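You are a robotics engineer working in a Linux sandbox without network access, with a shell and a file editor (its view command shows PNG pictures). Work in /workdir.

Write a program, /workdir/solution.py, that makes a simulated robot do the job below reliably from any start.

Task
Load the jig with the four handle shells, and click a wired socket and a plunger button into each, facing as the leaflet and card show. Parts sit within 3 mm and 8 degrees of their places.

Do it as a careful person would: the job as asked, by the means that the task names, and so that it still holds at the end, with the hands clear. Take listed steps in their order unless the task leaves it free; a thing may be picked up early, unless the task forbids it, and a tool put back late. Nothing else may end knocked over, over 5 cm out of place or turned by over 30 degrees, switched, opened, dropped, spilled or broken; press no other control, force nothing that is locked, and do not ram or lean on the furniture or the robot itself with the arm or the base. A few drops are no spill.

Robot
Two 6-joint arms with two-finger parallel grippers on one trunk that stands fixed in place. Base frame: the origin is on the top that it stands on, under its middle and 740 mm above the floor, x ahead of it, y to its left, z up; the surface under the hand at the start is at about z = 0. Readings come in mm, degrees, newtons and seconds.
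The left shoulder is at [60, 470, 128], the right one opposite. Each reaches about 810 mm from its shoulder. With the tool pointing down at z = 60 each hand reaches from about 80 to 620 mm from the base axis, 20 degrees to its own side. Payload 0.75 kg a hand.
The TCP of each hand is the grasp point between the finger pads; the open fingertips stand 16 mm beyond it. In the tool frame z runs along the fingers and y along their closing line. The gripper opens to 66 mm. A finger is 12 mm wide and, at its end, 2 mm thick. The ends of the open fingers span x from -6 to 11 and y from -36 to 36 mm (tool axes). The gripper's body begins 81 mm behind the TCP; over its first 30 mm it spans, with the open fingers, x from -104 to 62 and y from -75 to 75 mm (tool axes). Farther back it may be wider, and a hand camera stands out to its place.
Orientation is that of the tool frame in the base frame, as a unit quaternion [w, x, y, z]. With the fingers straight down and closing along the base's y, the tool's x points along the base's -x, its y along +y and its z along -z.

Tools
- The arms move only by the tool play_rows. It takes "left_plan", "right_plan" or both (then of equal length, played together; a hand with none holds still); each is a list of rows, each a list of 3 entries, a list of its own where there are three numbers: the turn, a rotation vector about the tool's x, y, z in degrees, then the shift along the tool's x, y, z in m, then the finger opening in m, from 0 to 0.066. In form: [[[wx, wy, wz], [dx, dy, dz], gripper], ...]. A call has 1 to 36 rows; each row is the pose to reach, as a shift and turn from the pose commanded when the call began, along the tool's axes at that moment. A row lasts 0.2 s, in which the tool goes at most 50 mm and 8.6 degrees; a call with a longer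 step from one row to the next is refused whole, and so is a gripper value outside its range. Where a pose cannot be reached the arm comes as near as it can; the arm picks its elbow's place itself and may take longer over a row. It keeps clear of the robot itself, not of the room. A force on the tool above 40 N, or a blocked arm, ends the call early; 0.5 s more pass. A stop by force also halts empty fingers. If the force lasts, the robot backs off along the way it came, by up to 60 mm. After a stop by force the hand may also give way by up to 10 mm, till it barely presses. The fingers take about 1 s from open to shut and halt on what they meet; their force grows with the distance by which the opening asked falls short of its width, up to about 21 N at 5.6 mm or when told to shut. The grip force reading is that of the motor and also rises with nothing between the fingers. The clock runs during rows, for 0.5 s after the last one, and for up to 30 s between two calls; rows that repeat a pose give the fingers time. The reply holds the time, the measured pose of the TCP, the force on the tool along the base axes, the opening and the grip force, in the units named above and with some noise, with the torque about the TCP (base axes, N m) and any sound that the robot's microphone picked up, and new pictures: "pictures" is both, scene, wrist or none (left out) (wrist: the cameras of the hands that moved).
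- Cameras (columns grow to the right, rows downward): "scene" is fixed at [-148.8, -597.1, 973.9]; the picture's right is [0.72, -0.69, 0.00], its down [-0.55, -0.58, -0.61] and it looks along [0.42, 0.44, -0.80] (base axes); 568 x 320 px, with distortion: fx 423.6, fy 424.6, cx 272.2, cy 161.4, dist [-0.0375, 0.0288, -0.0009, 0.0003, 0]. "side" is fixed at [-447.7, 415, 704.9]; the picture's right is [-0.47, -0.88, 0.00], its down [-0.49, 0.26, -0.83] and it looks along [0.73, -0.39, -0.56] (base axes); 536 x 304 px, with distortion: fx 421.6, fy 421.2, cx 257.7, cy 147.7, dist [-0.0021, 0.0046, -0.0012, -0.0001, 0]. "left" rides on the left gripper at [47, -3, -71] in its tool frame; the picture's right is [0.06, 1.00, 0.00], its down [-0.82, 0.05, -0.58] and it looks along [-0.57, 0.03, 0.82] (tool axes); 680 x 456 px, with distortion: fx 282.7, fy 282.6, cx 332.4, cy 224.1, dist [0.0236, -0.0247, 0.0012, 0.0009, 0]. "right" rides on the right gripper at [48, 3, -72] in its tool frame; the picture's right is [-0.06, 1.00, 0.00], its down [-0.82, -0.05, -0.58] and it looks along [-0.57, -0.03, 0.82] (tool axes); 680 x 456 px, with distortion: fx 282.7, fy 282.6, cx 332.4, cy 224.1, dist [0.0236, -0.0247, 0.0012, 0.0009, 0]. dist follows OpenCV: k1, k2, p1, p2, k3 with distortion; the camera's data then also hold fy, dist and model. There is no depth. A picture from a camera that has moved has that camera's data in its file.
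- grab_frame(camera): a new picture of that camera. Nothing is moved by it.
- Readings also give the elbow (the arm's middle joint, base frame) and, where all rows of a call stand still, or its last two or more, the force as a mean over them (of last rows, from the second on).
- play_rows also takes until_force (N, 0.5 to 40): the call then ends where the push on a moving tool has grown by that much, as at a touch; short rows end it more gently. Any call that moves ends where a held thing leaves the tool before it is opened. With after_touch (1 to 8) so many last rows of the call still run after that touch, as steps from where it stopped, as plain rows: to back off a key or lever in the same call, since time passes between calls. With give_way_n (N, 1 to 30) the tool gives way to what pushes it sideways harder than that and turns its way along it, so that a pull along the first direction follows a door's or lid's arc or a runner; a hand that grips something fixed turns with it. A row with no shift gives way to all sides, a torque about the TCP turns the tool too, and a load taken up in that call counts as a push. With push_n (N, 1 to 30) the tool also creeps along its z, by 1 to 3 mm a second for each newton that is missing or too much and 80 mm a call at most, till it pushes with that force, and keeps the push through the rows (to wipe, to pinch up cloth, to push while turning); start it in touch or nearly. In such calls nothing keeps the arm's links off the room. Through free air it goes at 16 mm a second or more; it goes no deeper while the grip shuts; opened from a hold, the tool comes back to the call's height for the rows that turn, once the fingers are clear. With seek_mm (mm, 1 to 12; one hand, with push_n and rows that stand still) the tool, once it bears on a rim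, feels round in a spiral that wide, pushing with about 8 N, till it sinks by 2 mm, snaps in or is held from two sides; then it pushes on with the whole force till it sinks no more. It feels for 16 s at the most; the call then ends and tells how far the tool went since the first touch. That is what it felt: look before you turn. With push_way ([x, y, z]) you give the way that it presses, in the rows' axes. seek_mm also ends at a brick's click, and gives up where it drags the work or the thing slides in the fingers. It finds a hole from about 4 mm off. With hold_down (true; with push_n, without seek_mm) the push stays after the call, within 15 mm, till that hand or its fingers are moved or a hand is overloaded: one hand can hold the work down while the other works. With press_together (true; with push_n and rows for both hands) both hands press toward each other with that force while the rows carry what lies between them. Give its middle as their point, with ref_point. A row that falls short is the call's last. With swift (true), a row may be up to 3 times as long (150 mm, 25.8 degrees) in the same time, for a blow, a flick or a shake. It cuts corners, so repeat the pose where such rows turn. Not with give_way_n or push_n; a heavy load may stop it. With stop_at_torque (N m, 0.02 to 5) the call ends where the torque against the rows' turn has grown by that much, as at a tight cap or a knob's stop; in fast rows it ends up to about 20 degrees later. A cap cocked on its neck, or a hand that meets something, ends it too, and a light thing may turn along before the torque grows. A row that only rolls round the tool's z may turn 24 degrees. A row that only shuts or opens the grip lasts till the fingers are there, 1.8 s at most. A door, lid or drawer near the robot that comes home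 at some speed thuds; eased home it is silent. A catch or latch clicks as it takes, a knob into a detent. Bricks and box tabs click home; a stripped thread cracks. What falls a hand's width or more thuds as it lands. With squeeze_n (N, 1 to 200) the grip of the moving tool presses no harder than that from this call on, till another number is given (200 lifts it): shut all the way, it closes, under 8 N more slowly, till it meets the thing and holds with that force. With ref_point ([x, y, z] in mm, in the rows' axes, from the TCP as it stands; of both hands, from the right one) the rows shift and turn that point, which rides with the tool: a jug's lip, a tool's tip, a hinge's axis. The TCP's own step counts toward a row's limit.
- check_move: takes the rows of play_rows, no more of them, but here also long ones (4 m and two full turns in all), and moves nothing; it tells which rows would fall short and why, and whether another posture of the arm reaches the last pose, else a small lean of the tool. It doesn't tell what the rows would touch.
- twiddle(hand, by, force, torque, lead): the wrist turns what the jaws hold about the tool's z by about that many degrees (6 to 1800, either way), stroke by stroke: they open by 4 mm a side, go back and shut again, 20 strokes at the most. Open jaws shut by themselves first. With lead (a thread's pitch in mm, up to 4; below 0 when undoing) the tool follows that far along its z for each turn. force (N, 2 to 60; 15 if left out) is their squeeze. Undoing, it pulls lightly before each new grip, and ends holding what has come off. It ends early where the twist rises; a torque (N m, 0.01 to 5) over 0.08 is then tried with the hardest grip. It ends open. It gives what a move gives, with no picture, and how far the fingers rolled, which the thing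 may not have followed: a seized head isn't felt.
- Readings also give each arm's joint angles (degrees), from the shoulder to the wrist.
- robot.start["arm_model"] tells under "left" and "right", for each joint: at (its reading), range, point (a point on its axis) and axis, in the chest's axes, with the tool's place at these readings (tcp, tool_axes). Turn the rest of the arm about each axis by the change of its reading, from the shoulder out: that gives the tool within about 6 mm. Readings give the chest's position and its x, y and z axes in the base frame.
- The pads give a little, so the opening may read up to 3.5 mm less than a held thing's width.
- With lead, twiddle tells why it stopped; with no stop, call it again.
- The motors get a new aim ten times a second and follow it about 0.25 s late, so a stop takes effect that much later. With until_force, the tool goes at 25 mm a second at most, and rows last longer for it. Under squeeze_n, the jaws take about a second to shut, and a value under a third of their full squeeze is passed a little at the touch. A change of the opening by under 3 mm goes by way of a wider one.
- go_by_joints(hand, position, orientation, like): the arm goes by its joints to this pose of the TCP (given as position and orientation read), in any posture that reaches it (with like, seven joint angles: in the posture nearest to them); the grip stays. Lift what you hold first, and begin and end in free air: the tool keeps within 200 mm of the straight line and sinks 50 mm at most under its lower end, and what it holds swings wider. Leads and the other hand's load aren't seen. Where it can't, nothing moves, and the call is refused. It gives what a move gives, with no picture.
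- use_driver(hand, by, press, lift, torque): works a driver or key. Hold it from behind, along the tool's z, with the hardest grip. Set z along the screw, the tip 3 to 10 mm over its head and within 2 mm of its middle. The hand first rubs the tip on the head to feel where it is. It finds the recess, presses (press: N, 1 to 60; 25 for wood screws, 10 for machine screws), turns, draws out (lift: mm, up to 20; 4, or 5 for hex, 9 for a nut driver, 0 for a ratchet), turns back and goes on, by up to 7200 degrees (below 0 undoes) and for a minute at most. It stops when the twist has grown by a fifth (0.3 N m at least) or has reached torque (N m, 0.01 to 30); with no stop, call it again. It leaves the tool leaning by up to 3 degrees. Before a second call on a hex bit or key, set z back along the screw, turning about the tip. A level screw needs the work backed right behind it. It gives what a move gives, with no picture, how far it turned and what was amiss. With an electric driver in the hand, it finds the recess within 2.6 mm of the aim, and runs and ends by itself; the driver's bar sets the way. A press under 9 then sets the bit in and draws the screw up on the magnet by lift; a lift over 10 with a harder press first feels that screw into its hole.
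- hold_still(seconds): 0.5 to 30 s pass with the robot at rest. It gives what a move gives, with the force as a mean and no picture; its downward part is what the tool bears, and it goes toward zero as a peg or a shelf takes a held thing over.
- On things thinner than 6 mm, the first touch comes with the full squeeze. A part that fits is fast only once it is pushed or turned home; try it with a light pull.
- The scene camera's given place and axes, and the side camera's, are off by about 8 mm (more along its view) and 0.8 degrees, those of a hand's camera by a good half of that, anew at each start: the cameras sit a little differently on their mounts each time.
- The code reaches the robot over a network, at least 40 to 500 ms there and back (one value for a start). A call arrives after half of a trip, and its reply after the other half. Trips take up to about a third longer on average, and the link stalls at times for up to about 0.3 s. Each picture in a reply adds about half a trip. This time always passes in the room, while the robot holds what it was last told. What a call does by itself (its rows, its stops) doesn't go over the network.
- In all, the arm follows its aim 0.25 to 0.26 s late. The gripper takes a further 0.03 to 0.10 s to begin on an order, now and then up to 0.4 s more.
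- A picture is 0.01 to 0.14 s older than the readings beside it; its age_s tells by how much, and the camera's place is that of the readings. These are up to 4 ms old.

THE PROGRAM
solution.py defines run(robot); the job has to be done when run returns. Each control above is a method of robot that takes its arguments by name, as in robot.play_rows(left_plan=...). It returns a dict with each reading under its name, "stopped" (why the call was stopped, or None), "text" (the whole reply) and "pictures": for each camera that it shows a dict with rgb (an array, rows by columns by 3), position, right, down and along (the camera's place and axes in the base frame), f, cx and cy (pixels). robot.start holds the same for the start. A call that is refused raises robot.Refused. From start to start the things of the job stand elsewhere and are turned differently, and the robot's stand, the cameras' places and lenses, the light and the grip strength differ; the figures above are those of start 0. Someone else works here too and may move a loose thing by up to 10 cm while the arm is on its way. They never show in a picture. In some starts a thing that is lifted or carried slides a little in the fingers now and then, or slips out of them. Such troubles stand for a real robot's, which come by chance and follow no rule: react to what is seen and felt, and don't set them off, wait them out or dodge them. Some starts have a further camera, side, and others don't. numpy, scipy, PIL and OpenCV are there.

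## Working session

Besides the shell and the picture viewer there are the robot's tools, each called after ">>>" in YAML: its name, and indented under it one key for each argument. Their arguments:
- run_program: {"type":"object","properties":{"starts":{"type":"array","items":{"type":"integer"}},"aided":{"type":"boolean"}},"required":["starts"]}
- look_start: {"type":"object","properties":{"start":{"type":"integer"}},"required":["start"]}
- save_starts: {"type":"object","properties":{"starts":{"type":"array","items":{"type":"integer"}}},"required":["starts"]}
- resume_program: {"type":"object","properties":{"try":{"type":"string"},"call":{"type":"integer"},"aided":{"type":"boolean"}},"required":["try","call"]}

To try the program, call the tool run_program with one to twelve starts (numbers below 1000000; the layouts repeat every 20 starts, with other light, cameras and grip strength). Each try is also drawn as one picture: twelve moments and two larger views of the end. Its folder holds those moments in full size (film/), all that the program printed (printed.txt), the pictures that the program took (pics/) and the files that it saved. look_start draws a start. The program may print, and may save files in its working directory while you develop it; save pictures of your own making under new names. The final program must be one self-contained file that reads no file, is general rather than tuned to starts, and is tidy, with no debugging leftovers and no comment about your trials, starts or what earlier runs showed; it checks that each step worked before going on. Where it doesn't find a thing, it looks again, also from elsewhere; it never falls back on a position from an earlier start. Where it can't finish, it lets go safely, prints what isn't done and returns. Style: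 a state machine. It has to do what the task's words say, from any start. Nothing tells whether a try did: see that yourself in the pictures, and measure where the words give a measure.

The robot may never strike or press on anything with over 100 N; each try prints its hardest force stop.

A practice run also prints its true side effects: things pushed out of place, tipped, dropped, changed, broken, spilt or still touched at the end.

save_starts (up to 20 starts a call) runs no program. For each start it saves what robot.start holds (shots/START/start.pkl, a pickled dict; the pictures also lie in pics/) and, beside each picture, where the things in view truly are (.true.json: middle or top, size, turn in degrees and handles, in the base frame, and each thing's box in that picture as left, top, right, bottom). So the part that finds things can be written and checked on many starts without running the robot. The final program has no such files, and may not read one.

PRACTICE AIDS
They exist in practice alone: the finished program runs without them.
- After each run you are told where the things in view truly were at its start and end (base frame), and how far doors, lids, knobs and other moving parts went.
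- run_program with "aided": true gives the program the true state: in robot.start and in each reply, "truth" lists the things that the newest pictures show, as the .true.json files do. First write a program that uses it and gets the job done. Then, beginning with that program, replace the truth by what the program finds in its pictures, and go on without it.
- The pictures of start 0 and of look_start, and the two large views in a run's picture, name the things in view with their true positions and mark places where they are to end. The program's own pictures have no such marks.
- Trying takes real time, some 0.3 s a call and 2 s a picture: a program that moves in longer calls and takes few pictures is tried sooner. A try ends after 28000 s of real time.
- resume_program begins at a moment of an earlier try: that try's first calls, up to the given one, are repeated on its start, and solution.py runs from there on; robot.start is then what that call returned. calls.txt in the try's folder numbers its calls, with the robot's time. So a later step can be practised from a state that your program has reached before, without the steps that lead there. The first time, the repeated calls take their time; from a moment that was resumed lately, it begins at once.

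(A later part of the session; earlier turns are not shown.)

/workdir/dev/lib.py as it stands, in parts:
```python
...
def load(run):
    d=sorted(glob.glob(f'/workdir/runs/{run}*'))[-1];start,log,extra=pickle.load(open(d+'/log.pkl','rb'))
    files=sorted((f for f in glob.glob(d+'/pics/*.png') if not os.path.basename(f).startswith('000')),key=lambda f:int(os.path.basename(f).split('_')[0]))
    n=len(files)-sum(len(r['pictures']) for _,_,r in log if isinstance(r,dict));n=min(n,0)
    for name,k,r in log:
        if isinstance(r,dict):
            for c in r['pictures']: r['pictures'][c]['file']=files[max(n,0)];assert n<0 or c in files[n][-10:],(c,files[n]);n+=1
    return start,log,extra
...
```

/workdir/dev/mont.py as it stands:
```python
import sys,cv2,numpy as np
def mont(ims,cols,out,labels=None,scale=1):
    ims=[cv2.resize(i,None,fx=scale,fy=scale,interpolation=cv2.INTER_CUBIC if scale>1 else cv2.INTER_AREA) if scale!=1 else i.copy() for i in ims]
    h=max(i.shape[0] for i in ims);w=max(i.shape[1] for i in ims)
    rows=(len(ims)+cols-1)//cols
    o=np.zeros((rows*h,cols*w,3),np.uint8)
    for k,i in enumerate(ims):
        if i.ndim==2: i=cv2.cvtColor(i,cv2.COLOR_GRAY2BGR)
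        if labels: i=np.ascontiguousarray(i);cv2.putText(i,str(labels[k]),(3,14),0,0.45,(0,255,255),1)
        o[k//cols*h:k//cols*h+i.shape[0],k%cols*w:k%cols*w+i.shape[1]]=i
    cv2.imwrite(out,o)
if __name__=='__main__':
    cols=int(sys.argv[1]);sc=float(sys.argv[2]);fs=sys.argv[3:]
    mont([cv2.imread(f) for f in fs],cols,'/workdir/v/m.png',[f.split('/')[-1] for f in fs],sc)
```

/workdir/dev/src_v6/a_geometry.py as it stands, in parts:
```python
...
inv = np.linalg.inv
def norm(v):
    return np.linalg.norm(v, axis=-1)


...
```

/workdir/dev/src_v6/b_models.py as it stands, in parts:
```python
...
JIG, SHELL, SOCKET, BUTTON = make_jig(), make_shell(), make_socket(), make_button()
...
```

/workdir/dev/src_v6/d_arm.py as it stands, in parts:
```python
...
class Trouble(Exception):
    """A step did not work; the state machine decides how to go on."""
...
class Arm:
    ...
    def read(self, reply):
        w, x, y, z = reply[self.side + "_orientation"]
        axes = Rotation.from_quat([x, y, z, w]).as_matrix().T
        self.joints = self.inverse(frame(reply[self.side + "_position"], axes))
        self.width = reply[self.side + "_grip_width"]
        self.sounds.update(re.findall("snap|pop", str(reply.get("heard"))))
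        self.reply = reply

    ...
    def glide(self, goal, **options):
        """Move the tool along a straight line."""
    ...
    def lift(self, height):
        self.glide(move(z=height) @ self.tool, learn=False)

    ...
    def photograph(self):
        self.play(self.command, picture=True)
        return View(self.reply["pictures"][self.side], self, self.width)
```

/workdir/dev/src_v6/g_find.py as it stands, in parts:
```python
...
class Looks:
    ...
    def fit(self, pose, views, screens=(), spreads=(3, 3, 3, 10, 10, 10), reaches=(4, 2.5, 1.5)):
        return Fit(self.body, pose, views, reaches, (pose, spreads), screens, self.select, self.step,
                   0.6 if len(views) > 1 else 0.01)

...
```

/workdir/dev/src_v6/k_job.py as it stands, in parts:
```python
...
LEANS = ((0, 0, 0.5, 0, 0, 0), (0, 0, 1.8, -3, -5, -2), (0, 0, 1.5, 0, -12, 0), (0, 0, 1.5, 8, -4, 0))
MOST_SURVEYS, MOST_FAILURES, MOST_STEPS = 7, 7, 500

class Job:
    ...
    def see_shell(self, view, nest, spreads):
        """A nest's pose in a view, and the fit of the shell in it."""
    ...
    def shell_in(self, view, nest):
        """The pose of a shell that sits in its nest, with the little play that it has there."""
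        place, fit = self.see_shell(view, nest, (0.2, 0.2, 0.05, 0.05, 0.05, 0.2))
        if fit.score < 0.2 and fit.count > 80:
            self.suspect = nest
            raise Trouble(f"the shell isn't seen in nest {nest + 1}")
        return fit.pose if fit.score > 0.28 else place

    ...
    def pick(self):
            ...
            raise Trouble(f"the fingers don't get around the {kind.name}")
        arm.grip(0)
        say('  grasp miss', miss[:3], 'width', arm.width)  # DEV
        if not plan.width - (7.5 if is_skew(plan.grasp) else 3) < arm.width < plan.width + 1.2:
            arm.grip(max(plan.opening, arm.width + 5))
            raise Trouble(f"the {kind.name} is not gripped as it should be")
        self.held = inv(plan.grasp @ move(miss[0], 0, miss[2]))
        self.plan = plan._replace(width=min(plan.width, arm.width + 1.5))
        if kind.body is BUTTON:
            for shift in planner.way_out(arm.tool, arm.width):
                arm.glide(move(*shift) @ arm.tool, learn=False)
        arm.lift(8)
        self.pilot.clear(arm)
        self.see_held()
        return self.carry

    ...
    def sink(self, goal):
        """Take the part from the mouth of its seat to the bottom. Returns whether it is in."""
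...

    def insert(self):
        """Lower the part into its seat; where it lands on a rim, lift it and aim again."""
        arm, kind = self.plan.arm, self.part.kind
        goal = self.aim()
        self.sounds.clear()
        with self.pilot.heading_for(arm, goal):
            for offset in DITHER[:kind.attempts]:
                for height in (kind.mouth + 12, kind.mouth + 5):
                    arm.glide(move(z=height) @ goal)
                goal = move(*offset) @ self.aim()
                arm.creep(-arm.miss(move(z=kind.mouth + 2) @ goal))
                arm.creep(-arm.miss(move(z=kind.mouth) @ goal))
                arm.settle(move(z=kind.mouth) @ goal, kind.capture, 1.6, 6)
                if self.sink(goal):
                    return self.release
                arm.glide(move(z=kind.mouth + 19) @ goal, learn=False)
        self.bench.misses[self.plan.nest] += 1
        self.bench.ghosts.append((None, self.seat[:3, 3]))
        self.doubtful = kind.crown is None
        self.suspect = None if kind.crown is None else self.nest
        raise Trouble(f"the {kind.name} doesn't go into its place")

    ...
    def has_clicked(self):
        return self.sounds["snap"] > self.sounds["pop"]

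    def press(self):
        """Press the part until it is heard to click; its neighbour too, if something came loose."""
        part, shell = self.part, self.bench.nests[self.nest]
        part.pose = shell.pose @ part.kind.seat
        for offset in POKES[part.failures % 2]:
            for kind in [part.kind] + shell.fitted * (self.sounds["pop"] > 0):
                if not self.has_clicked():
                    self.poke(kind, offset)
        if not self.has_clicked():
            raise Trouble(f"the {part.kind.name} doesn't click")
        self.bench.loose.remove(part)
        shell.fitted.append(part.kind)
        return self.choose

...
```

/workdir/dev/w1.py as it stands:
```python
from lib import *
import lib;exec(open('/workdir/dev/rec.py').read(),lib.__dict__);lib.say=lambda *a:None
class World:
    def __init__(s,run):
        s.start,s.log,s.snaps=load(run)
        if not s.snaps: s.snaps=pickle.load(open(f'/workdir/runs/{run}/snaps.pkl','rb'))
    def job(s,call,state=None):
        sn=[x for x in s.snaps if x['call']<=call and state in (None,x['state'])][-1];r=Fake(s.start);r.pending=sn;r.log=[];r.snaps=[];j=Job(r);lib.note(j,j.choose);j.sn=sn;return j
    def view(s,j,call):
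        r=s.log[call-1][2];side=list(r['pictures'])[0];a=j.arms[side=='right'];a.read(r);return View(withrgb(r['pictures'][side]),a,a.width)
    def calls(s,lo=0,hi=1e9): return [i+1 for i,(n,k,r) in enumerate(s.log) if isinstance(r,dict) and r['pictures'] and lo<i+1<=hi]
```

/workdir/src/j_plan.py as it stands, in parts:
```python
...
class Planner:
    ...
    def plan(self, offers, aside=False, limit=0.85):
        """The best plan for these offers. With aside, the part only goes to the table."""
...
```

View /workdir/runs/043_start166/film.png

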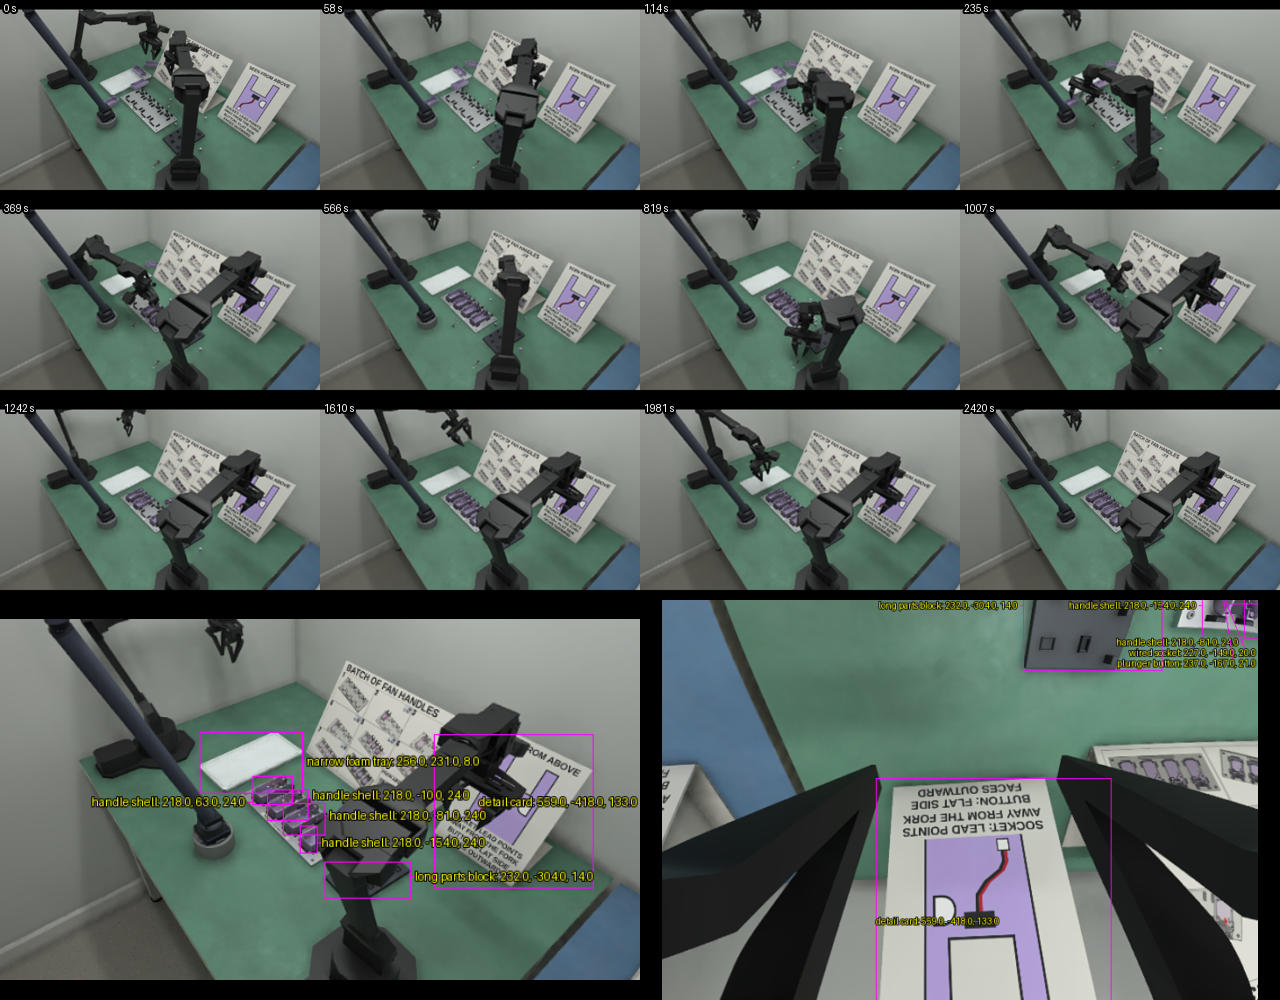

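```bash
cd /workdir && ls runs/043_start166/ && cat runs/043_start166/printed.txt | head -5; python - <<'E'
import glob,os,json
n=lambda f:int(os.path.basename(f).split('_')[0])
T={int(l.split()[0]):l.split()[1] for l in open('runs/043_start166/calls.txt') if l[0].isdigit()}
for f in sorted(glob.glob('runs/043_start166/pics/*.json'),key=n):
    if 640<n(f)<1250:
        j=json.load(open(f));print(os.path.basename(f)[:-5],T.get(n(f)),[round(v) for v in j['position']],end=' | ')
E
```

```text
calls.txt
film
film.png
pics
printed.txt
solution.py
pick: the fingers don't get around the wired socket
insert: the shell isn't seen in nest 2
the shell doesn't sit in nest 2
insert: the right arm didn't get to a pose: stopped in row 2 (right hand): the force on the tool passed its limit at 40 N (the readings are from after the stop); the commanded pose is now the measured one
probe: a place can't be looked at
645_right 944.6 [151, -232, 84] | 658_right 966.5 [145, -229, 128] | 662_right 975.8 [199, -158, 132] | 665_right 979.0 [198, -154, 116] | 675_right 996.3 [198, -152, 107] | 690_right 1021.3 [274, -97, 139] | 694_right 1026.6 [362, -8, 140] | 702_right 1042.9 [399, -90, 121] | 710_right 1050.8 [399, -91, 152] | 715_right 1057.7 [315, -20, 130] | 728_left 1082.6 [318, 35, 132] | 731_left 1085.5 [237, -46, 112] | 740_left 1096.9 [350, -51, 129] | 749_left 1106.0 [358, -54, 162] | 755_left 1111.8 [244, 35, 150] | 758_left 1116.0 [243, 33, 132] | 775_right 1140.7 [226, -304, 144] | 779_right 1144.5 [332, -221, 141] | 784_right 1150.2 [267, -243, 131] | 792_right 1165.8 [273, -244, 168] | 795_right 1168.7 [240, -56, 151] | 798_right 1171.7 [241, -49, 137] | 818_right 1192.6 [372, -363, 134] | 822_right 1198.1 [477, -302, 144] | 827_right 1207.5 [456, -310, 116] | 838_right 1223.3 [458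, -307, 156] | 843_right 1231.2 [245, -49, 133] | 846_right 1237.5 [245, -47, 116] | 862_right 1269.7 [245, -46, 108] | 867_right 1283.9 [245, -46, 108] | 872_right 1296.1 [246, -46, 107] | 876_right 1301.1 [245, -47, 116] | 882_right 1310.2 [330, -144, 125] | 894_right 1327.8 [235, -177, 182] | 902_left 1341.2 [262, 5, 168] | 909_right 1348.3 [133, -78, 181] | 912_right 1351.2 [118, -77, 204] | 916_right 1357.5 [239, -194, 205] | 920_right 1362.7 [320, -44, 204] | 923_right 1366.1 [352, -65, 247] | 930_left 1382.4 [147, 36, 236] | 935_right 1392.2 [174, -214, 247] | 939_right 1397.5 [298, -194, 196] | 943_right 1406.2 [468, -120, 194] | 948_right 1416.9 [408, -122, 130] | 956_right 1434.1 [408, -120, 156] | 960_right 1439.8 [175, -86, 155] | 963_right 1442.8 [174, -82, 139] | 971_right 1453.1 [174, -80, 117] | 978_right 1460.3 [134, -102, 180] | 981_right 1464.2 [267, -84, 141] | 985_right 1468.6 [373, -20, 141] | 991_right 1476.7 [376, -161, 143] | 994_right 1482.8 [366, -223, 235] | 1000_left 1491.7 [337, 54, 222] | 1005_right 1501.7 [170, -128, 198] | 1009_right 1505.7 [291, -343, 145] | 1014_right 1511.9 [254, -480, 143] | 1019_right 1517.1 [238, -401, 134] | 1027_right 1525.1 [236, -404, 173] | 1031_right 1529.0 [237, -123, 151] | 1034_right 1533.9 [239, -117, 144] | 1045_right 1552.9 [349, -113, 144] | 1057_right 1577.7 [354, -170, 132] | 1061_right 1582.3 [416, -63, 142] | 1067_right 1591.1 [346, -108, 133] | 1075_right 1606.4 [349, -114, 171] | 1078_right 1612.7 [238, -191, 154] | 1081_right 1620.0 [239, -189, 136] | 1101_left 1656.7 [365, 84, 152] | 1104_left 1660.0 [352, 10, 131] | 1109_left 1669.5 [428, 63, 173] | 1113_left 1677.0 [338, 153, 235] | 1119_right 1684.0 [312, -61, 217] | 1124_left 1691.8 [310, 190, 206] | 1127_left 1698.6 [285, 382, 333] | 1130_left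 1700.9 [361, 523, 317] | 1133_left 1705.7 [436, 368, 332] | 1140_left 1741.3 [379, 165, 337] | 1146_left 1752.1 [292, 27, 332] | 1151_left 1763.5 [317, 43, 337] | 1154_left 1771.1 [15, 202, 340] | 1157_left 1777.8 [-91, 151, 322] | 1162_right 1792.1 [310, -352, 335] | 1165_right 1797.0 [367, -502, 322] | 1169_right 1803.4 [298, -41, 332] | 1174_right 1814.3 [338, -83, 339] | 1177_right 1819.9 [58, -160, 339] | 1180_right 1824.7 [-68, -155, 322] | 1185_left 1837.5 [355, 148, 215] | 1192_right 1854.6 [241, -276, 210] | 1198_left 1868.1 [154, 165, 200] | 1203_right 1873.4 [-7, -329, 200] | 1206_right 1874.0 [-124, -409, 158] | 1209_right 1874.2 [-124, -353, 158] | 1212_right 1874.4 [156, -235, 146] | 1215_right 1874.6 [217, -394, 187] | 1220_right 1880.4 [299, -363, 144] | 1227_left 1888.0 [293, 308, 144] | 1231_left 1894.6 [410, 229, 140] | 1236_left 1904.8 [402, 397, 140] | 1242_right 1911.7 [-147, -398, 204] | 1247_right 1920.2 [-211, -362, 162] | 
```

```bash
cd /workdir/dev && python - <<'E'
import glob,cv2,numpy as np
from mont import mont
ns=[795,798,843,846,862,867,872,876,882,894,902,909,960,963,971,978]
fs=[glob.glob(f'/workdir/runs/043_start166/pics/{n}_*.png')[0] for n in ns]
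mont([(255*(cv2.imread(f)[20:340,130:550]/255.)**0.8).astype(np.uint8) for f in fs],4,'/workdir/v/m.png',[f.split('/')[-1][:-4] for f in fs],1.1)
E
```

```text
(no output)
```

View /workdir/v/m.png

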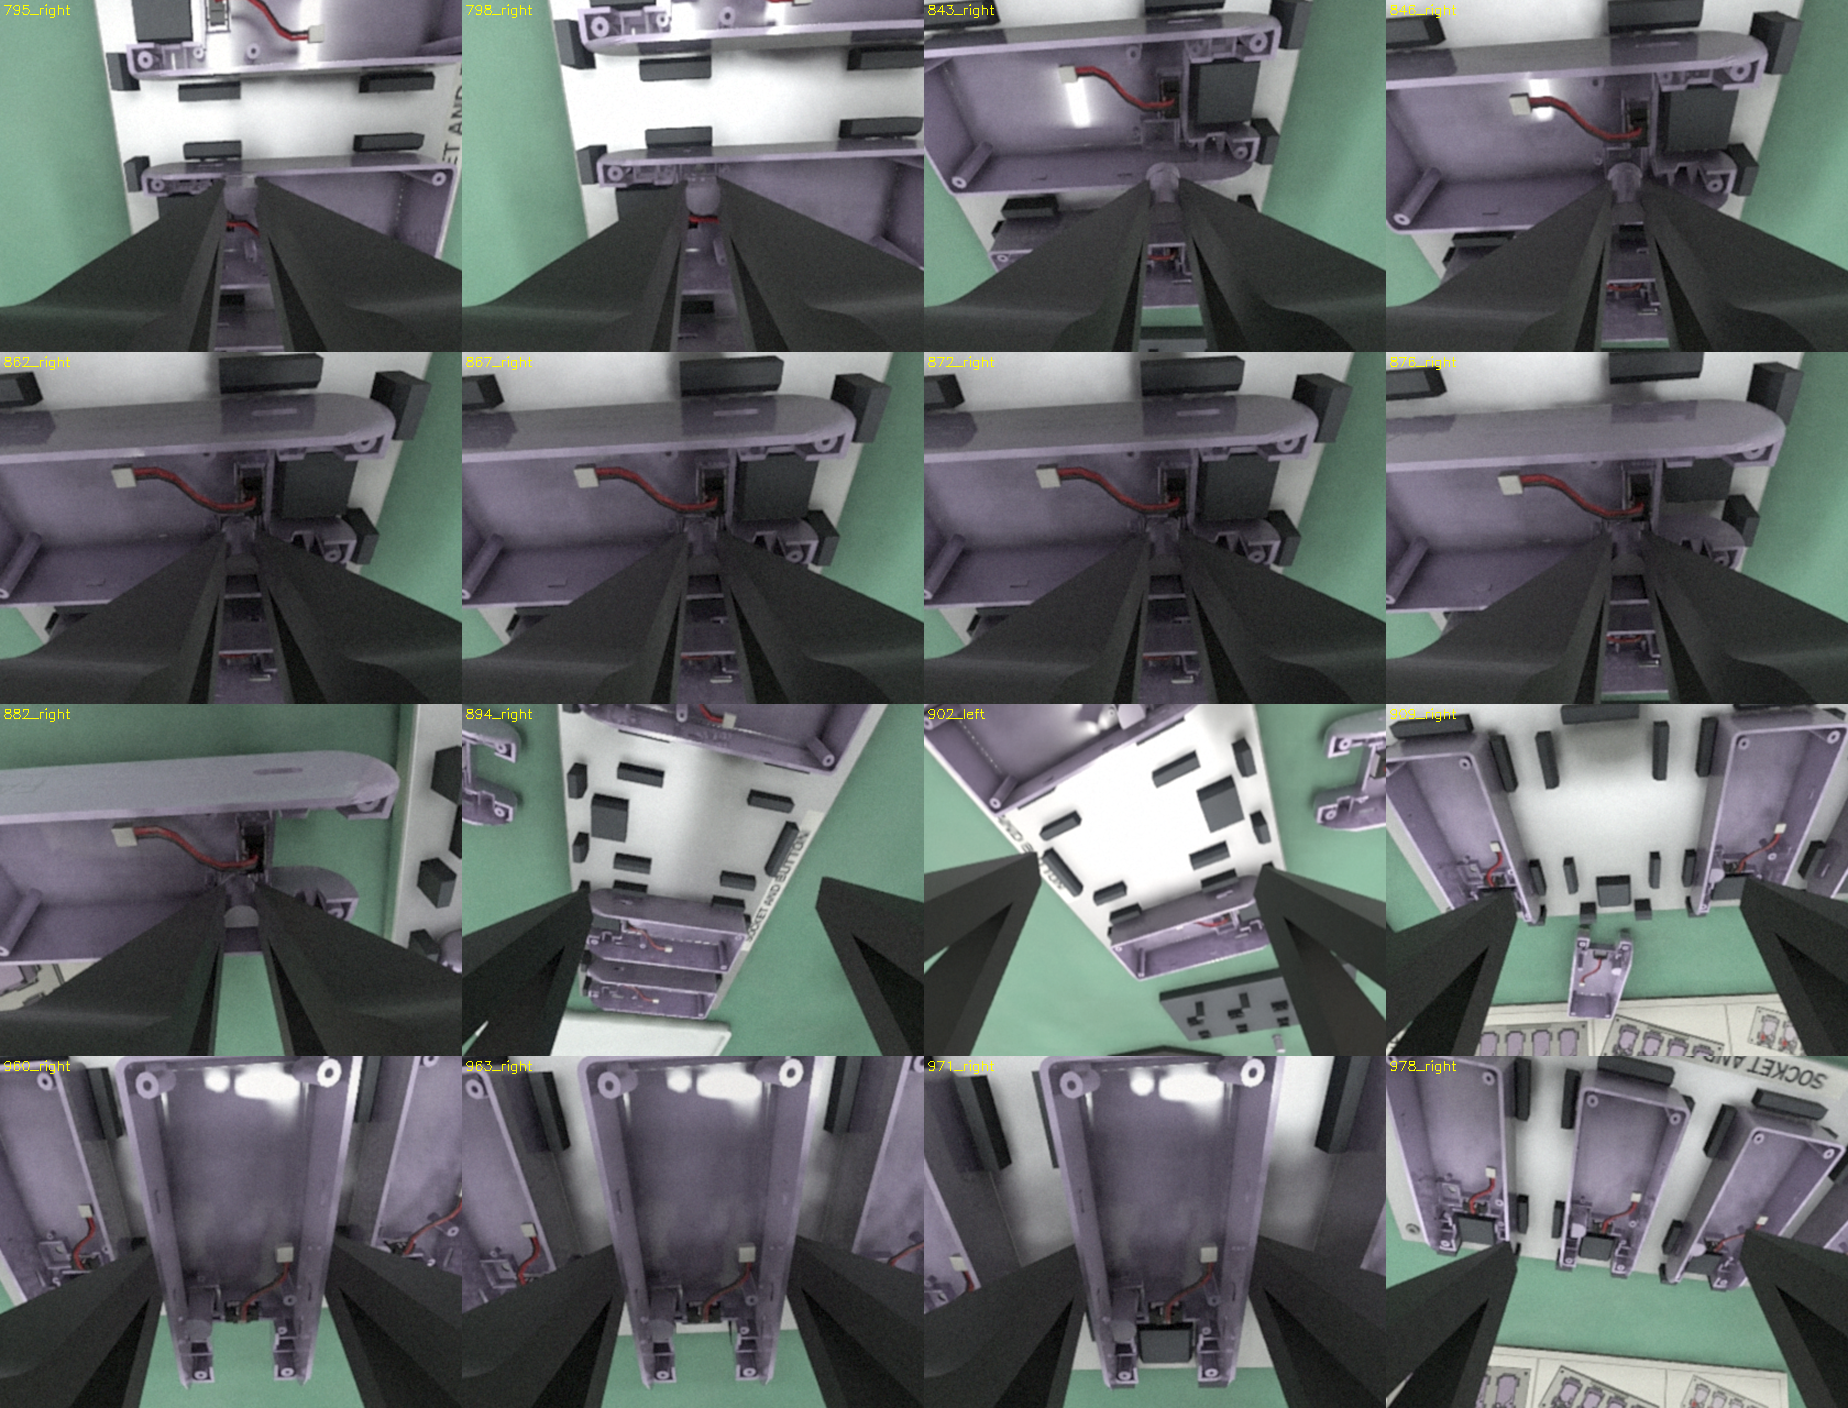

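```bash
cd /workdir/dev && python - <<'E'
import glob,cv2,numpy as np
from mont import mont
ns=[1019,1027,1031,1034,1045,1057,1078,1081]
fs=[glob.glob(f'/workdir/runs/043_start166/pics/{n}_*.png')[0] for n in ns]
mont([(255*(cv2.imread(f)[20:340,130:550]/255.)**0.8).astype(np.uint8) for f in fs],4,'/workdir/v/m.png',[f.split('/')[-1][:-4] for f in fs],1.1)
E
sed -n '1030,1047p' ../runs/043_start166/calls.txt | tr '\n' ';'; echo; sed -n '845,878p' ../runs/043_start166/calls.txt | tr '\n' ';'; cat ../src/d_arm.py | grep -v '# DEV$' | sed -n 1,219p; cat res.sh hook146.py
```

```text
1030 1528.0 s play_rows;1031 1529.0 s play_rows;1032 1529.9 s play_rows;1033 1530.9 s play_rows;1034 1533.9 s play_rows;1035 1534.9 s play_rows;1036 1535.2 s check_move;1037 1539.2 s play_rows;1038 1539.2 s check_move;1039 1542.6 s play_rows;1040 1543.6 s play_rows;1041 1543.8 s check_move;1042 1546.7 s play_rows;1043 1547.7 s play_rows;1044 1548.8 s check_move;1045 1552.9 s play_rows;1046 1556.5 s play_rows;1047 1558.0 s play_rows;
845 1236.6 s play_rows;846 1237.5 s play_rows;847 1237.9 s check_move;848 1241.5 s play_rows;849 1243.3 s play_rows;850 1243.3 s check_move;851 1246.7 s play_rows;852 1247.7 s play_rows;853 1248.2 s check_move;854 1249.6 s play_rows;855 1250.6 s play_rows;856 1250.8 s check_move;857 1254.4 s play_rows;858 1255.7 s play_rows;859 1256.7 s play_rows;860 1264.7 s check_move;861 1268.5 s play_rows;862 1269.7 s play_rows;863 1270.6 s play_rows;864 1281.2 s check_move;865 1282.8 s play_rows;866 1283.7 s play_rows;867 1283.9 s check_move;868 1287.5 s play_rows;869 1291.1 s play_rows;870 1292.2 s play_rows;871 1292.3 s check_move;872 1296.1 s play_rows;873 1297.0 s play_rows;874 1297.3 s check_move;875 1301.0 s play_rows;876 1301.1 s check_move;877 1304.5 s play_rows;878 1305.4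 s play_rows;# --------------------------------------------------------------------------- arms

DOWN = turn(Y, 180)
LINK_TO_TOOL = turn(Y, 90)
WIDE = 66.0


def pointing(yaw, pitch=0.0, roll=0.0):
    """Tool attitudes: fingers down, closing along y at yaw 0; pitch raises the camera."""
    return turn(Z, yaw) @ DOWN @ turn(Y, pitch) @ turn(X, roll)


class Trouble(Exception):
    """A step did not work; the state machine decides how to go on."""


class Unreachable(Trouble):
    """The arm can't get to a pose."""


class Arm:
    """One arm. Joints are azimuth, shoulder, elbow, forearm roll, wrist pitch and spin."""

    LOWEST = np.array([-172, -170, 15, -110, 15, -172.0])
    HIGHEST = np.array([172, -11, 160, 110, 122, 172.0])

    def __init__(self, robot, side, sounds):
        self.robot, self.side = robot, side
        start = robot.start
        model = start["arm_model"][side]
        points = np.array(model["point"]) + start["chest position"]
        tool = frame(np.add(model["tcp"], start["chest position"]), model["tool_axes"])
        self.shoulder = points[1]
        self.links = norm(np.diff([points[1], points[3], points[5], tool[:3, 3]], axis=0))
        self.sign = np.sign(self.shoulder[1])
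        self.told_mount = inv(tool) @ View(start["pictures"][side]).pose
        self.mount, self.errors, self.base = self.told_mount, np.zeros(6), np.eye(4)
        # Where friction leaves each joint, from its command, after a move down or up.
        self.lags = np.array([[0.25, 1.7, 0.45, -0.25, 0.5, 0.5], [-0.12, -0.5, -0.7, -0.4, -0.1, -0.1]])
        self.command, self.heading = self.inverse(tool), np.zeros(6)
        self.opening, self.sounds = WIDE, sounds
        self.read(start)

    def chain(self, joints):
        """Poses of the elbow, the wrist and the tool."""
        q = np.moveaxis(joints, -1, 0)
        elbow = move(*self.shoulder) @ turn(Z, q[0]) @ turn(Y, q[1]) @ move(self.links[0])
        wrist = elbow @ turn(Y, q[2]) @ move(self.links[1]) @ turn(X, q[3]) @ turn(Y, q[4])
        return elbow, wrist, wrist @ move(self.links[2]) @ turn(X, q[5]) @ LINK_TO_TOOL

    def inverse(self, tools):
        upper, fore, hand = self.links
        out = tools[..., :3, 3] - hand * tools[..., :3, 2] - self.shoulder
        azimuth = np.degrees(np.arctan2(out[..., 1], out[..., 0]))
        cosine = (norm(out) ** 2 - upper ** 2 - fore ** 2) / (2 * upper * fore)
        bend = np.arccos(np.clip(cosine, -1, 1))
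        raised = np.arctan2(out[..., 2], norm(out[..., :2]))
        raised += np.arctan2(fore * np.sin(bend), upper + fore * np.cos(bend))
        rest = turn(Y, np.degrees(raised - bend)) @ turn(Z, -azimuth) @ tools @ LINK_TO_TOOL.T
        wrist = [np.arctan2(rest[..., 1, 0], -rest[..., 2, 0]),
                 np.arccos(np.clip(rest[..., 0, 0], -1, 1)),
                 np.arctan2(rest[..., 0, 1], rest[..., 0, 2])]
        return np.stack([azimuth, *np.degrees([-raised, bend, *wrist])], -1)

    def tool_at(self, joints):
        """Where the tool truly is at these joint readings."""
        return self.base @ self.chain(joints + self.errors)[2]

    def joints_for(self, tools):
        return self.inverse(inv(self.base) @ tools) - self.errors

    def room(self, joints):
        """Degrees to the nearest limit; the elbow may not lean out, where a wall can be."""
        azimuth, shoulder = np.radians(joints[..., 0]), np.radians(joints[..., 1])
        lean = np.degrees(self.sign * np.cos(shoulder) * np.sin(azimuth))
        return np.minimum(np.minimum(joints - self.LOWEST, self.HIGHEST - joints).min(-1),
                          2 * (6.5 - lean))

    @property
    def tool(self):
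        return self.tool_at(self.joints)

    def read(self, reply):
        w, x, y, z = reply[self.side + "_orientation"]
        axes = Rotation.from_quat([x, y, z, w]).as_matrix().T
        self.joints = self.inverse(frame(reply[self.side + "_position"], axes))
        self.width = reply[self.side + "_grip_width"]
        self.sounds.update(re.findall("snap|pop", str(reply.get("heard"))))
        self.reply = reply

    def rows_through(self, commands, widest=100):
        """As many of the commands as one call can take, as rows."""
        poses = self.chain(np.vstack([self.command, commands[:34]]))[2]
        twists = twist_of(inv(poses[0]) @ poses[1:])
        for before, turned in zip(twists[:, 3:], twists[1:, 3:]):
            if norm(turned - 360 * unit(turned) - before) < norm(turned - before):
                turned -= 360 * unit(turned)
        twists = twists[np.cumsum(norm(twists[:, 3:]) > widest) == 0]
        return [[t[3:].tolist(), (t[:3] / 1000).tolist(), self.opening / 1000] for t in twists]

    def subdivide(self, commands):
        """Joint commands from the present one through the given ones, one row apart."""
        knots = np.vstack([self.command, commands])
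        lengths = np.abs(np.diff(knots, axis=0)).max(1) + 1e-6
        marks = np.r_[0, lengths.cumsum()]
        fine = np.union1d(marks, np.arange(0, marks[-1], 0.5))
        dense = np.stack([np.interp(fine, marks, column) for column in knots.T], 1)
        poses = self.chain(dense)[2]
        steps = twist_of(inv(poses[:-1]) @ poses[1:])
        effort = np.r_[0, np.maximum(norm(steps[:, :3]) / 40, norm(steps[:, 3:]) / 6.5).cumsum()]
        effort += np.arange(len(effort)) * 1e-9
        stops = np.linspace(0, effort[-1], int(effort[-1]) + 2)[1:]
        return np.stack([np.interp(stops, effort, column) for column in dense.T], 1)

    def play(self, commands, rest=1, picture=False):
        """Send joint commands as they are, and hold the last one for some rows."""
        commands = self.subdivide(commands)
        while len(commands):
            rows = self.rows_through(commands)
            sent, commands = np.vstack([self.command, commands[:len(rows)]]), commands[len(rows):]
            last = len(commands) == 0
            self.send(rows + [rows[-1]] * min(rest * last, 36 - len(rows)), picture and last)
            self.command, stopped = sent[-1], self.reply["stopped"]
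            if stopped or "out of reach" in self.reply["text"] or np.abs(self.joints - sent[-1]).max() > 9:
                self.back_off(sent)
                raise Unreachable(f"the {self.side} arm didn't get to a pose: {stopped or 'it fell short'}")

    def send(self, rows, picture=False):
        self.read(self.robot.play_rows(**{self.side + "_plan": rows}, pictures="wrist" if picture else "none"))

    def back_off(self, sent):
        """After a stop, go back a little along the commands that were sent."""
        self.command, self.heading = self.joints, np.zeros(6)
        reached = np.abs(sent - self.joints).max(1).argmin()
        if reached > 0:
            commands = self.subdivide(sent[max(reached - 3, 0):reached][::-1])
            rows = self.rows_through(commands)
            self.send(rows)
            self.command = self.joints if self.reply["stopped"] else commands[len(rows) - 1]

    def can_follow(self, path):
        """Ask the robot whether it would meet itself on this joint path."""
        commands = self.subdivide(path)
        commands = commands[np.linspace(0, len(commands) - 1, min(len(commands), 34)).astype(int)]
        answer = self.robot.check_move(**{self.side + "_plan": self.rows_through(commands, 260)})
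        return "fall short" not in answer["text"]

    def follow(self, path, learn=True, **options):
        """Move through joint readings, commanding each joint ahead by its friction lag."""
        commands, command, here = [], self.command, self.joints
        heading, run = self.heading.copy(), np.zeros(6)
        for joints in np.atleast_2d(path):
            step = joints - here
            moving = np.abs(step) > np.where(step * heading > 0, 0.025, 0.07)
            run = np.where(moving, np.where(step * heading > 0, run, 0) + np.abs(step), run)
            heading = np.where(moving, np.sign(step), heading)
            command = np.where(moving, joints - np.where(heading > 0, *self.lags[::-1]), command)
            here = np.where(moving, joints, here)
            commands.append(command)
        self.heading = heading
        self.play(np.array(commands), **options)
        if learn:
            way, each = (heading > 0).astype(int), np.arange(6)
            surprise = self.joints - self.command - self.lags[way, each]
            self.lags[way, each] += np.clip(surprise, -0.6, 0.6) * 0.5 * np.minimum(run / 0.6, 1)

    def glide(self, goal, **options):
        """Move the tool along a straight line."""
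        here = self.tool
        gap = twist_of(inv(here) @ goal)
        shares = np.linspace(0, 1, int(max(norm(gap[:3]) / 6, norm(gap[3:]) / 3)) + 2)[1:]
        path = self.joints_for(here @ nudge(gap * shares[:, None]))
        if self.room(path[-1]) < -2 or np.abs(np.diff(path, axis=0, prepend=[self.joints])).max() > 30:
            raise Unreachable(f"a pose is out of the {self.side} arm's reach")
        self.follow(path, **options)

    def creep(self, shift):
        """Shift the fingertips a little by the shoulder and the wrist; the elbow moves in jerks."""
        used, here = [1, 3, 4], apply(self.tool, TIP)
        rates = (apply(self.tool_at(self.joints + 0.01 * np.eye(6)[used]), TIP) - here) / 0.01
        step, travel = np.zeros((2, 6))
        step[used] = np.linalg.solve(rates @ rates.T + 0.02 * np.eye(3), rates @ shift)
        travel[used] = np.abs(step[used]) * norm(rates)
        onward = step * self.heading > 0
        moving = travel > np.where(onward, 0.1, [0, 0.7, 0, 0.3, 0.3, 0])
        lag = self.lags.mean(0) - 0.35 * np.sign(step) * (self.lags[0] - self.lags[1])
        command = np.where(onward, self.command, self.joints - lag) + step
        self.heading = np.where(moving, np.sign(step), self.heading)
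        self.play(np.where(moving, command, self.command))

    def miss(self, goal):
        return apply(self.tool, TIP) - apply(goal, TIP)

    def settle(self, goal, across, height, tries=5):
        """Correct until the fingertips are at the goal."""
        for _ in range(tries):
            miss = self.miss(goal)
            off = np.repeat([norm(miss[:2]) > across, abs(miss[2]) > height], [2, 1])
            if norm(miss[:2]) > 3.5:
                self.glide(goal, learn=False)
            elif off.any():
                self.creep(-miss * np.maximum(off, [1, 1, 0]))

    def lift(self, height):
        self.glide(move(z=height) @ self.tool, learn=False)

    def shove(self, depth):
        """Lower the command, so that the soft joints press harder on what the tool touches."""
        self.play(self.inverse(move(z=-depth) @ self.chain(self.command)[2]))

    def grip(self, opening):
        self.opening = float(np.clip(opening, 0, WIDE))
        self.play(self.command, rest=6)

    def photograph(self):
        self.play(self.command, picture=True)
        return View(self.reply["pictures"][self.side], self, self.width)


#!/bin/bash
# res.sh run call limit [index]
cd /workdir; ./build.sh dev; echo "RESUME=('$1',$2,${4:-0});LIMIT=$3" >> solution.py
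SPOTS=[(-8,4),(-25,14),(-48,12)];DROPS=len(SPOTS);SEED=1
def HOOK(j):
    r=j.robot
    for a in j.arms:
        a.read(r.now);T=a.chain(a.joints)[2];q=Rotation.from_matrix(T[:3,:3]).as_quat()
        a.command=a.joints.copy();a.read(r.go_by_joints(hand=a.side,position=T[:3,3].tolist(),orientation=[float(q[3]),*map(float,q[:3])]))
        say('reset',a.joints-a.command)
    j.bench.lacks=lambda kind: kind.body is BUTTON and not j.bench.loose and j.kinds[2] not in j.bench.nests[2].fitted
    j.inspect=lambda:None;j.wanting=lambda kind:[2] if kind.body is BUTTON and kind not in j.bench.nests[2].fitted else []
    def survey(): raise SystemExit
    j.survey=survey
    rnd=np.random.default_rng(SEED);left=[DROPS];insert=j.insert
    def drop():
        if left[0]==0: return insert()
        left[0]-=1;arm=j.plan.arm;j.part.failures=0;j.part.put_at=[]
        arm.glide(move(*SPOTS[left[0]],2)@arm.tool);arm.grip(25);say('DROP');j.part.pose=lowered(arm.tool@j.held,BUTTON);j.held=None
        raise Trouble('dropped on purpose')
    j.insert=drop
    return j.check_seat
```

View /workdir/v/m.png

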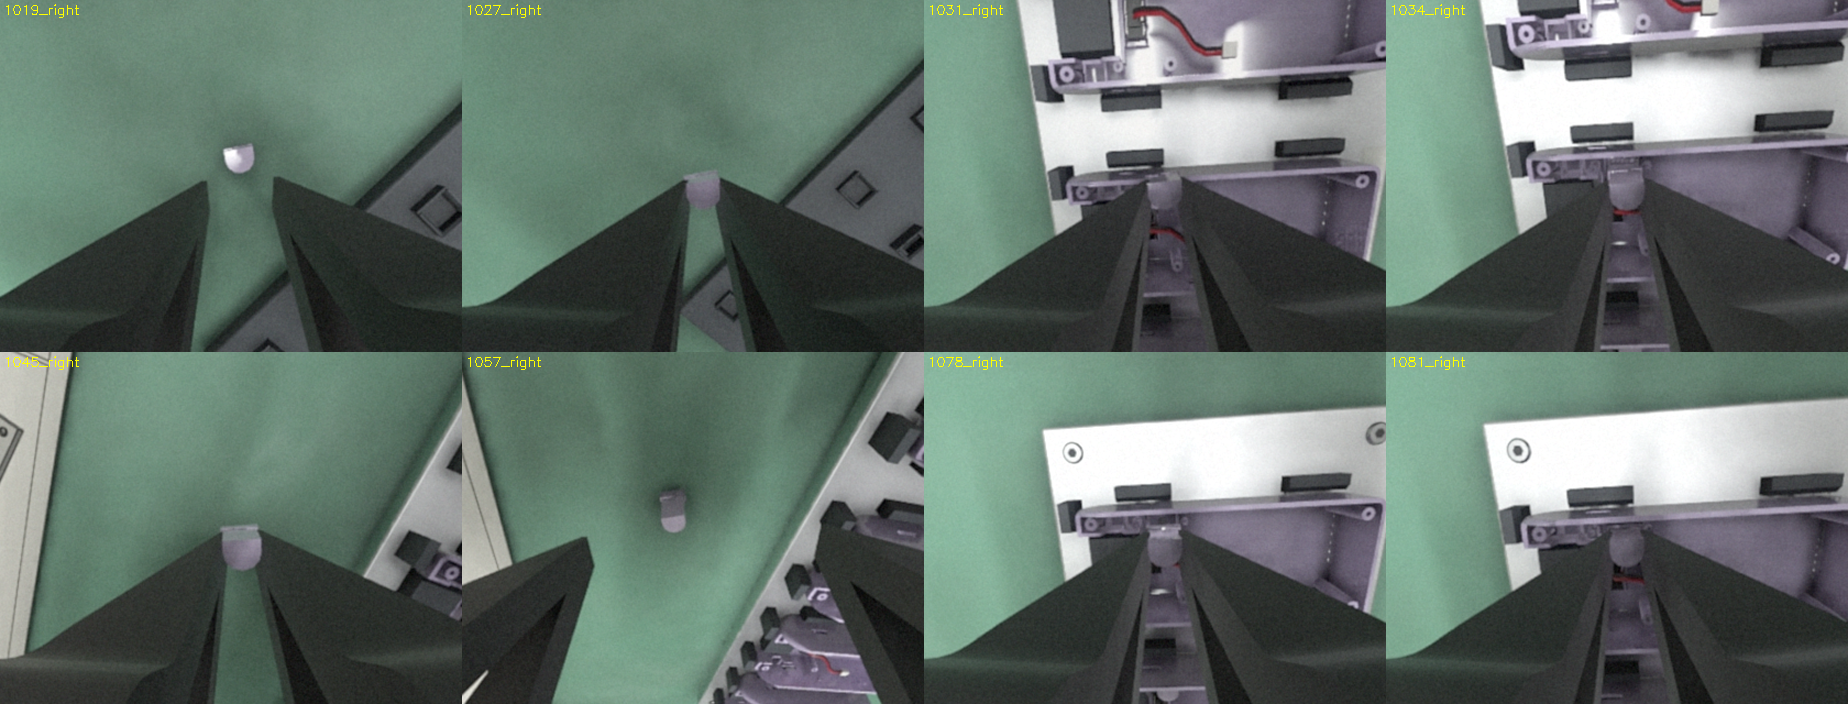

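```bash
cd /workdir && cat dev/rec.py; sed -n 20,60p dev/off.py; ls dev/*.pkl | tail; ls runs/040*/ ; grep -n 'def save\|pickle' dev/*.py | grep -v rec.py | head
```

```text
import pickle, time, traceback
class Rec:
    def __init__(s,robot): s._r=robot;s.start=robot.start;s.Refused=robot.Refused;s.log=[];s.snaps=[];s.f=open('dev.txt','w')
    pending=None
    def __getattr__(s,name):
        def call(**k):
            try: r=getattr(s._r,name)(**k)
            except s.Refused as e:
                s.log.append((name,k,e.args));s.say('REFUSED',name,e);raise
            s.log.append((name,k,{**r,'pictures':{c:{a:b for a,b in p.items() if a!='rgb'} for c,p in (r.get('pictures') or {}).items()}} if isinstance(r,dict) else r))
            return r
        return call
    def say(s,*a): print('[%d]'%len(s.log),*a,file=s.f,flush=True)
    def close(s): import resource;s.say('rss',resource.getrusage(0).ru_maxrss//1024,'cpu',time.process_time());pickle.dump((s.start,s.log,s.snaps),open('log.pkl','wb'))
np.set_printoptions(suppress=True,precision=2,linewidth=170)
_run=run
def run(robot):
    global say
    r=Rec(robot);say=r.say
    if RESUME:
        start,log,snaps=pickle.load(open(f'/workdir/runs/{RESUME[0]}/log.pkl','rb'))
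        if not snaps: snaps=pickle.load(open(f'/workdir/runs/{RESUME[0]}/snaps.pkl','rb'))
        r.now=robot.start;r.start=start;r.pending=[s for s in snaps if s['call']==RESUME[1]][RESUME[2] if len(RESUME)>2 else 0];r.log=log[:RESUME[1]]
    try: _run(r)
    except SystemExit: pass
    except Exception: traceback.print_exc()
    finally: r.close()
def brief(t): return '%s y%.0f up %s'%(t.centre.round(1),yaw_of(t.pose),t.pose[2,:3])
def told(p,part):
    g=p.grasp;return '%s cost %.1f w %.1f/%.1f tip %s back %s camx %s slant %.0f/%.0f -> nest %s %s ease %.2f'%(p.arm.side,p.cost,p.width,p.opening,apply(g,TIP).round(1),-g[:3,2],g[:3,0].round(1),180-tilt_of(part.pose@g),180-tilt_of(p.place@g),p.nest,brief(Thing(part.body,p.place)),p.arm.joints_for(p.place@g)[2])

RESUME=None;LIMIT=2000
ARMF=('errors','mount','base','lags','command','heading','opening','joints','width')
def note(j,state):
    r=j.robot;b=j.bench;K={k.name:k for k in j.kinds};FX=[f for f,_ in b.FIXTURES]
    if r.pending:
        s,r.pending=r.pending,None
        for a,d in zip(j.arms,s['arms']): a.__dict__.update(d)
        j.rig.jig=s['jig'];b.jig=Thing(JIG,s['jig']);b.fixtures={FX[i]:Thing(FX[i],p) for i,p in s['fix']}
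        b.ground=Relief(b.feet+[b.jig]+list(b.fixtures.values()));P=[]
        for n,pose,f,put,fit,*ne in s['parts']: p=Part(K[n],pose);p.nest=ne[0] if ne else None;p.failures,p.put_at,p.fitted=f,put,[K[x] for x in fit];P.append(p)
        g=lambda i:None if i is None else P[i]
        b.loose,b.nests,j.part=[P[i] for i in s['loose']],[g(i) for i in s['nests']],g(s['part'])
        b.misses=s['misses'];j.__dict__.update(s['job']);j.plan=s['plan'] and Plan(s['plan'][0],j.arms[s['plan'][1]],*s['plan'][2:])
        j.pilot.parked={j.arms[i] for i in s['parked']};state=getattr(j,s['state']);j.rig.sightings_of=lambda *a,**k:9
        if 'HOOK' in globals(): return HOOK(j)
    if len(r.log)>LIMIT: raise SystemExit
    say('==', state.__name__, j.part and j.part.kind.name, j.nest, j.plan and j.plan.arm.side)
    if b.jig is not None:
        P=list({id(p):p for p in b.loose+b.nests+[j.part] if p}.values());ix=lambda p:None if p is None else P.index(p)
        r.snaps.append(pickle.loads(pickle.dumps(dict(call=len(r.log),state=state.__name__,arms=[{k:getattr(a,k) for k in ARMF} for a in j.arms],jig=b.jig.pose,
          fix=[(FX.index(f),t.pose) for f,t in b.fixtures.items()],parts=[(p.kind.name,p.pose,p.failures,p.put_at,[k.name for k in p.fitted],p.nest) for p in P],
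          loose=[ix(p) for p in b.loose],nests=[ix(p) for p in b.nests],part=ix(j.part),misses=b.misses,job={k:getattr(j,k) for k in ('surveys','nest','aside','held','seat')},
          plan=j.plan and (j.plan[0],j.arms.index(j.plan[1]),*j.plan[2:]),parked=[j.arms.index(a) for a in j.pilot.parked]))))
    return state
        for v in close: j.rig.see_jig(v)
        for v in tours+close: v.update()
        b.place_fixtures(j.rig.jig,tours+close);print(j.rig.values)
        pickle.dump(([(a.errors,a.mount,a.base) for a in j.arms],j.rig.jig,[(FX.index(f),t.pose) for f,t in b.fixtures.items()]),open(cache,'wb'))
    A,jig,fix=pickle.load(open(cache,'rb'))
    for a,(e,m,ba) in zip(j.arms,A): a.errors,a.mount,a.base=e,m,ba
    j.rig.jig=jig;b.jig=Thing(JIG,jig);b.fixtures={FX[i]:Thing(FX[i],p) for i,p in fix};b.ground=Relief(b.feet+[b.jig]+list(b.fixtures.values()))
    return j
def fill(j,fitted):
    for k,f in enumerate(fitted):
        p=Part(j.kinds[0],j.bench.nest(k));p.fitted=j.kinds[1:1+f];j.bench.nests[k]=p
dev/cache_fix_012_start39.pkl
dev/cal_038_start146.pkl
dev/jig.pkl
dev/kcal.pkl
dev/lens.pkl
dev/nest.pkl
dev/shellcams.pkl
dev/sock.pkl
dev/sockmid.pkl
dev/st7.pkl
calls.txt
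dev.txt
film
film.png
log.pkl
pics
printed.txt
solution.py
dev/base0.py:1:import numpy as np, cv2, pickle, time
dev/base0.py:30:def save(): pickle.dump(LOG,open('log.pkl','wb'))
dev/e2.py:24:    pickle.dump(D,open('D.pkl','wb'))
dev/f1.py:8:    pickle.dump([t.pose for t in things[3:]],open(f'cache_fix_{run}.pkl','wb'))
dev/f2.py:4:    arms,rig,S,C,T=survey(run);things=[Thing(JIG,rig.jig)]+[Thing(ARM_FOOT,move(*a.shoulder[:2])) for a in arms]+[Thing(LEAFLET,pickle.load(open(f'cache_fix_{run}.pkl','rb'))[0])]
dev/f3.py:3:    arms,rig,S,C,T=survey(run);fx=[Thing(B,p) for B,p in zip((LEAFLET,CARD,TRAY,BLOCK),pickle.load(open(f'cache_fix_{run}.pkl','rb')))]
dev/fingcal.py:2:LN=pickle.load(open('lens.pkl','rb'))
dev/fingcal.py:17:    L=pickle.load(open(f'/workdir/runs/{run}/log.pkl','rb'))
dev/geo.py:1:import numpy as np,cv2,pickle,json,sys
dev/hk.py:3:    _,log,_=pickle.load(open(f'/workdir/runs/{run}/log.pkl','rb'))
```

>>> save_starts:
  starts: [166]

```text
shots/166: start.pkl, pics/000_scene.true.json, pics/000_right.true.json, pics/000_left.true.json, pics/000_side.true.json
```

```bash
cd /workdir && python - <<'E'
p='src/k_job.py';s=open(p).read()
def rep(a,b):
    global s
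    assert s.count(a)==1,a
    s=s.replace(a,b)
rep('''        if kind.body is BUTTON:
            for shift in planner.way_out''','''        if self.holds_shell():
            part.fast, self.seat = True, part.pose
            return self.release
        if kind.body is BUTTON:
            for shift in planner.way_out''')
rep('''    def insert(self):
''','''    def holds_shell(self):
        """Pull lightly at a part that is in its seat. If the shell comes along, put both back."""
        arm, kind, shell = self.plan.arm, self.part.kind, self.bench.nests[self.nest]
        bottom = arm.tool
        if kind.crown is None or shell is None or norm((bottom @ self.held - shell.pose @ kind.seat)[:3, 3]) > 5.5:
            return False
        arm.lift(6)
        view = arm.photograph()
        place, left = self.see_shell(view, self.nest, PLAY)
        taken = shell.kind.fit(arm.tool @ inv(bottom) @ place, [view], (), (0.5, 0.5, 0.5, 1, 1, 0.5))
        say('  pull', (arm.tool - bottom)[:3, 3], 'left %.2f taken %.2f' % (left.score, taken.score))  # DEV
        if taken.score < max(left.score + 0.1, 0.3):
            return False
        arm.glide(bottom, learn=False)
        return True

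    def insert(self):
''')
rep('''                if self.sink(goal):
''','''                if self.sink(goal) or self.holds_shell():
''')
rep('''self.see_shell(view, nest, (0.2, 0.2, 0.05, 0.05, 0.05, 0.2))''','''self.see_shell(view, nest, PLAY)''')
rep('''MOST_SURVEYS, MOST_FAILURES''','''PLAY = (0.2, 0.2, 0.05, 0.05, 0.05, 0.2)
MOST_SURVEYS, MOST_FAILURES''')
rep('''        if not self.has_clicked():
            raise Trouble(f"the {part''','''        if not self.has_clicked() and not part.fast:
            raise Trouble(f"the {part''')
open(p,'w').write(s)
E
sed -n '/^class Part/,$p' src/h_kinds.py; ls runs/038_start146; grep -ln snaps.pkl dev/*.py; grep -n -A14 'def sink' src/k_job.py | head -30
```

```text
class Part(Thing):
    """A shell, socket or button.

    A shell keeps the kinds that are clicked into it. nest is set while a part stands in its
    seat there, but hasn't clicked yet.
    """

    def __init__(self, kind, pose):
        super().__init__(kind.body, pose)
        self.kind, self.fitted, self.nest = kind, [], None
        self.failures, self.put_at = 0, []

    def contents(self):
        return [Part(kind, self.pose @ kind.seat) for kind in self.fitted]


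calls.txt
film
film.png
log.pkl
pics
printed.txt
solution.py
dev/rec.py
dev/replay.py
dev/w1.py
421:    def sink(self, goal):
422-        """Take the part from the mouth of its seat to the bottom. Returns whether it is in."""
423-        arm, kind = self.plan.arm, self.part.kind
424-        for steps in ([0.32 * kind.mouth] * 4, [1, 1], [1, 1]):
425-            self.descend(goal, steps)
426-            for _ in range(kind.shoves):
427-                if not self.sounds["snap"] and arm.miss(goal)[2] < 0.6 * kind.mouth:
428-                    arm.shove(2.5)
429-            if not self.sounds["snap"]:
430-                goal = self.aim()
431-            tool = inv(self.seat) @ arm.tool
432-            offset = (tool @ self.held)[:3, 3]
433-            say('   end', offset, 'h%.1f' % apply(tool, TIP)[2], self.sounds['snap'])  # DEV
434-            if self.sounds["snap"] or kind.is_in(offset, apply(tool, TIP)):
435-                return True
```

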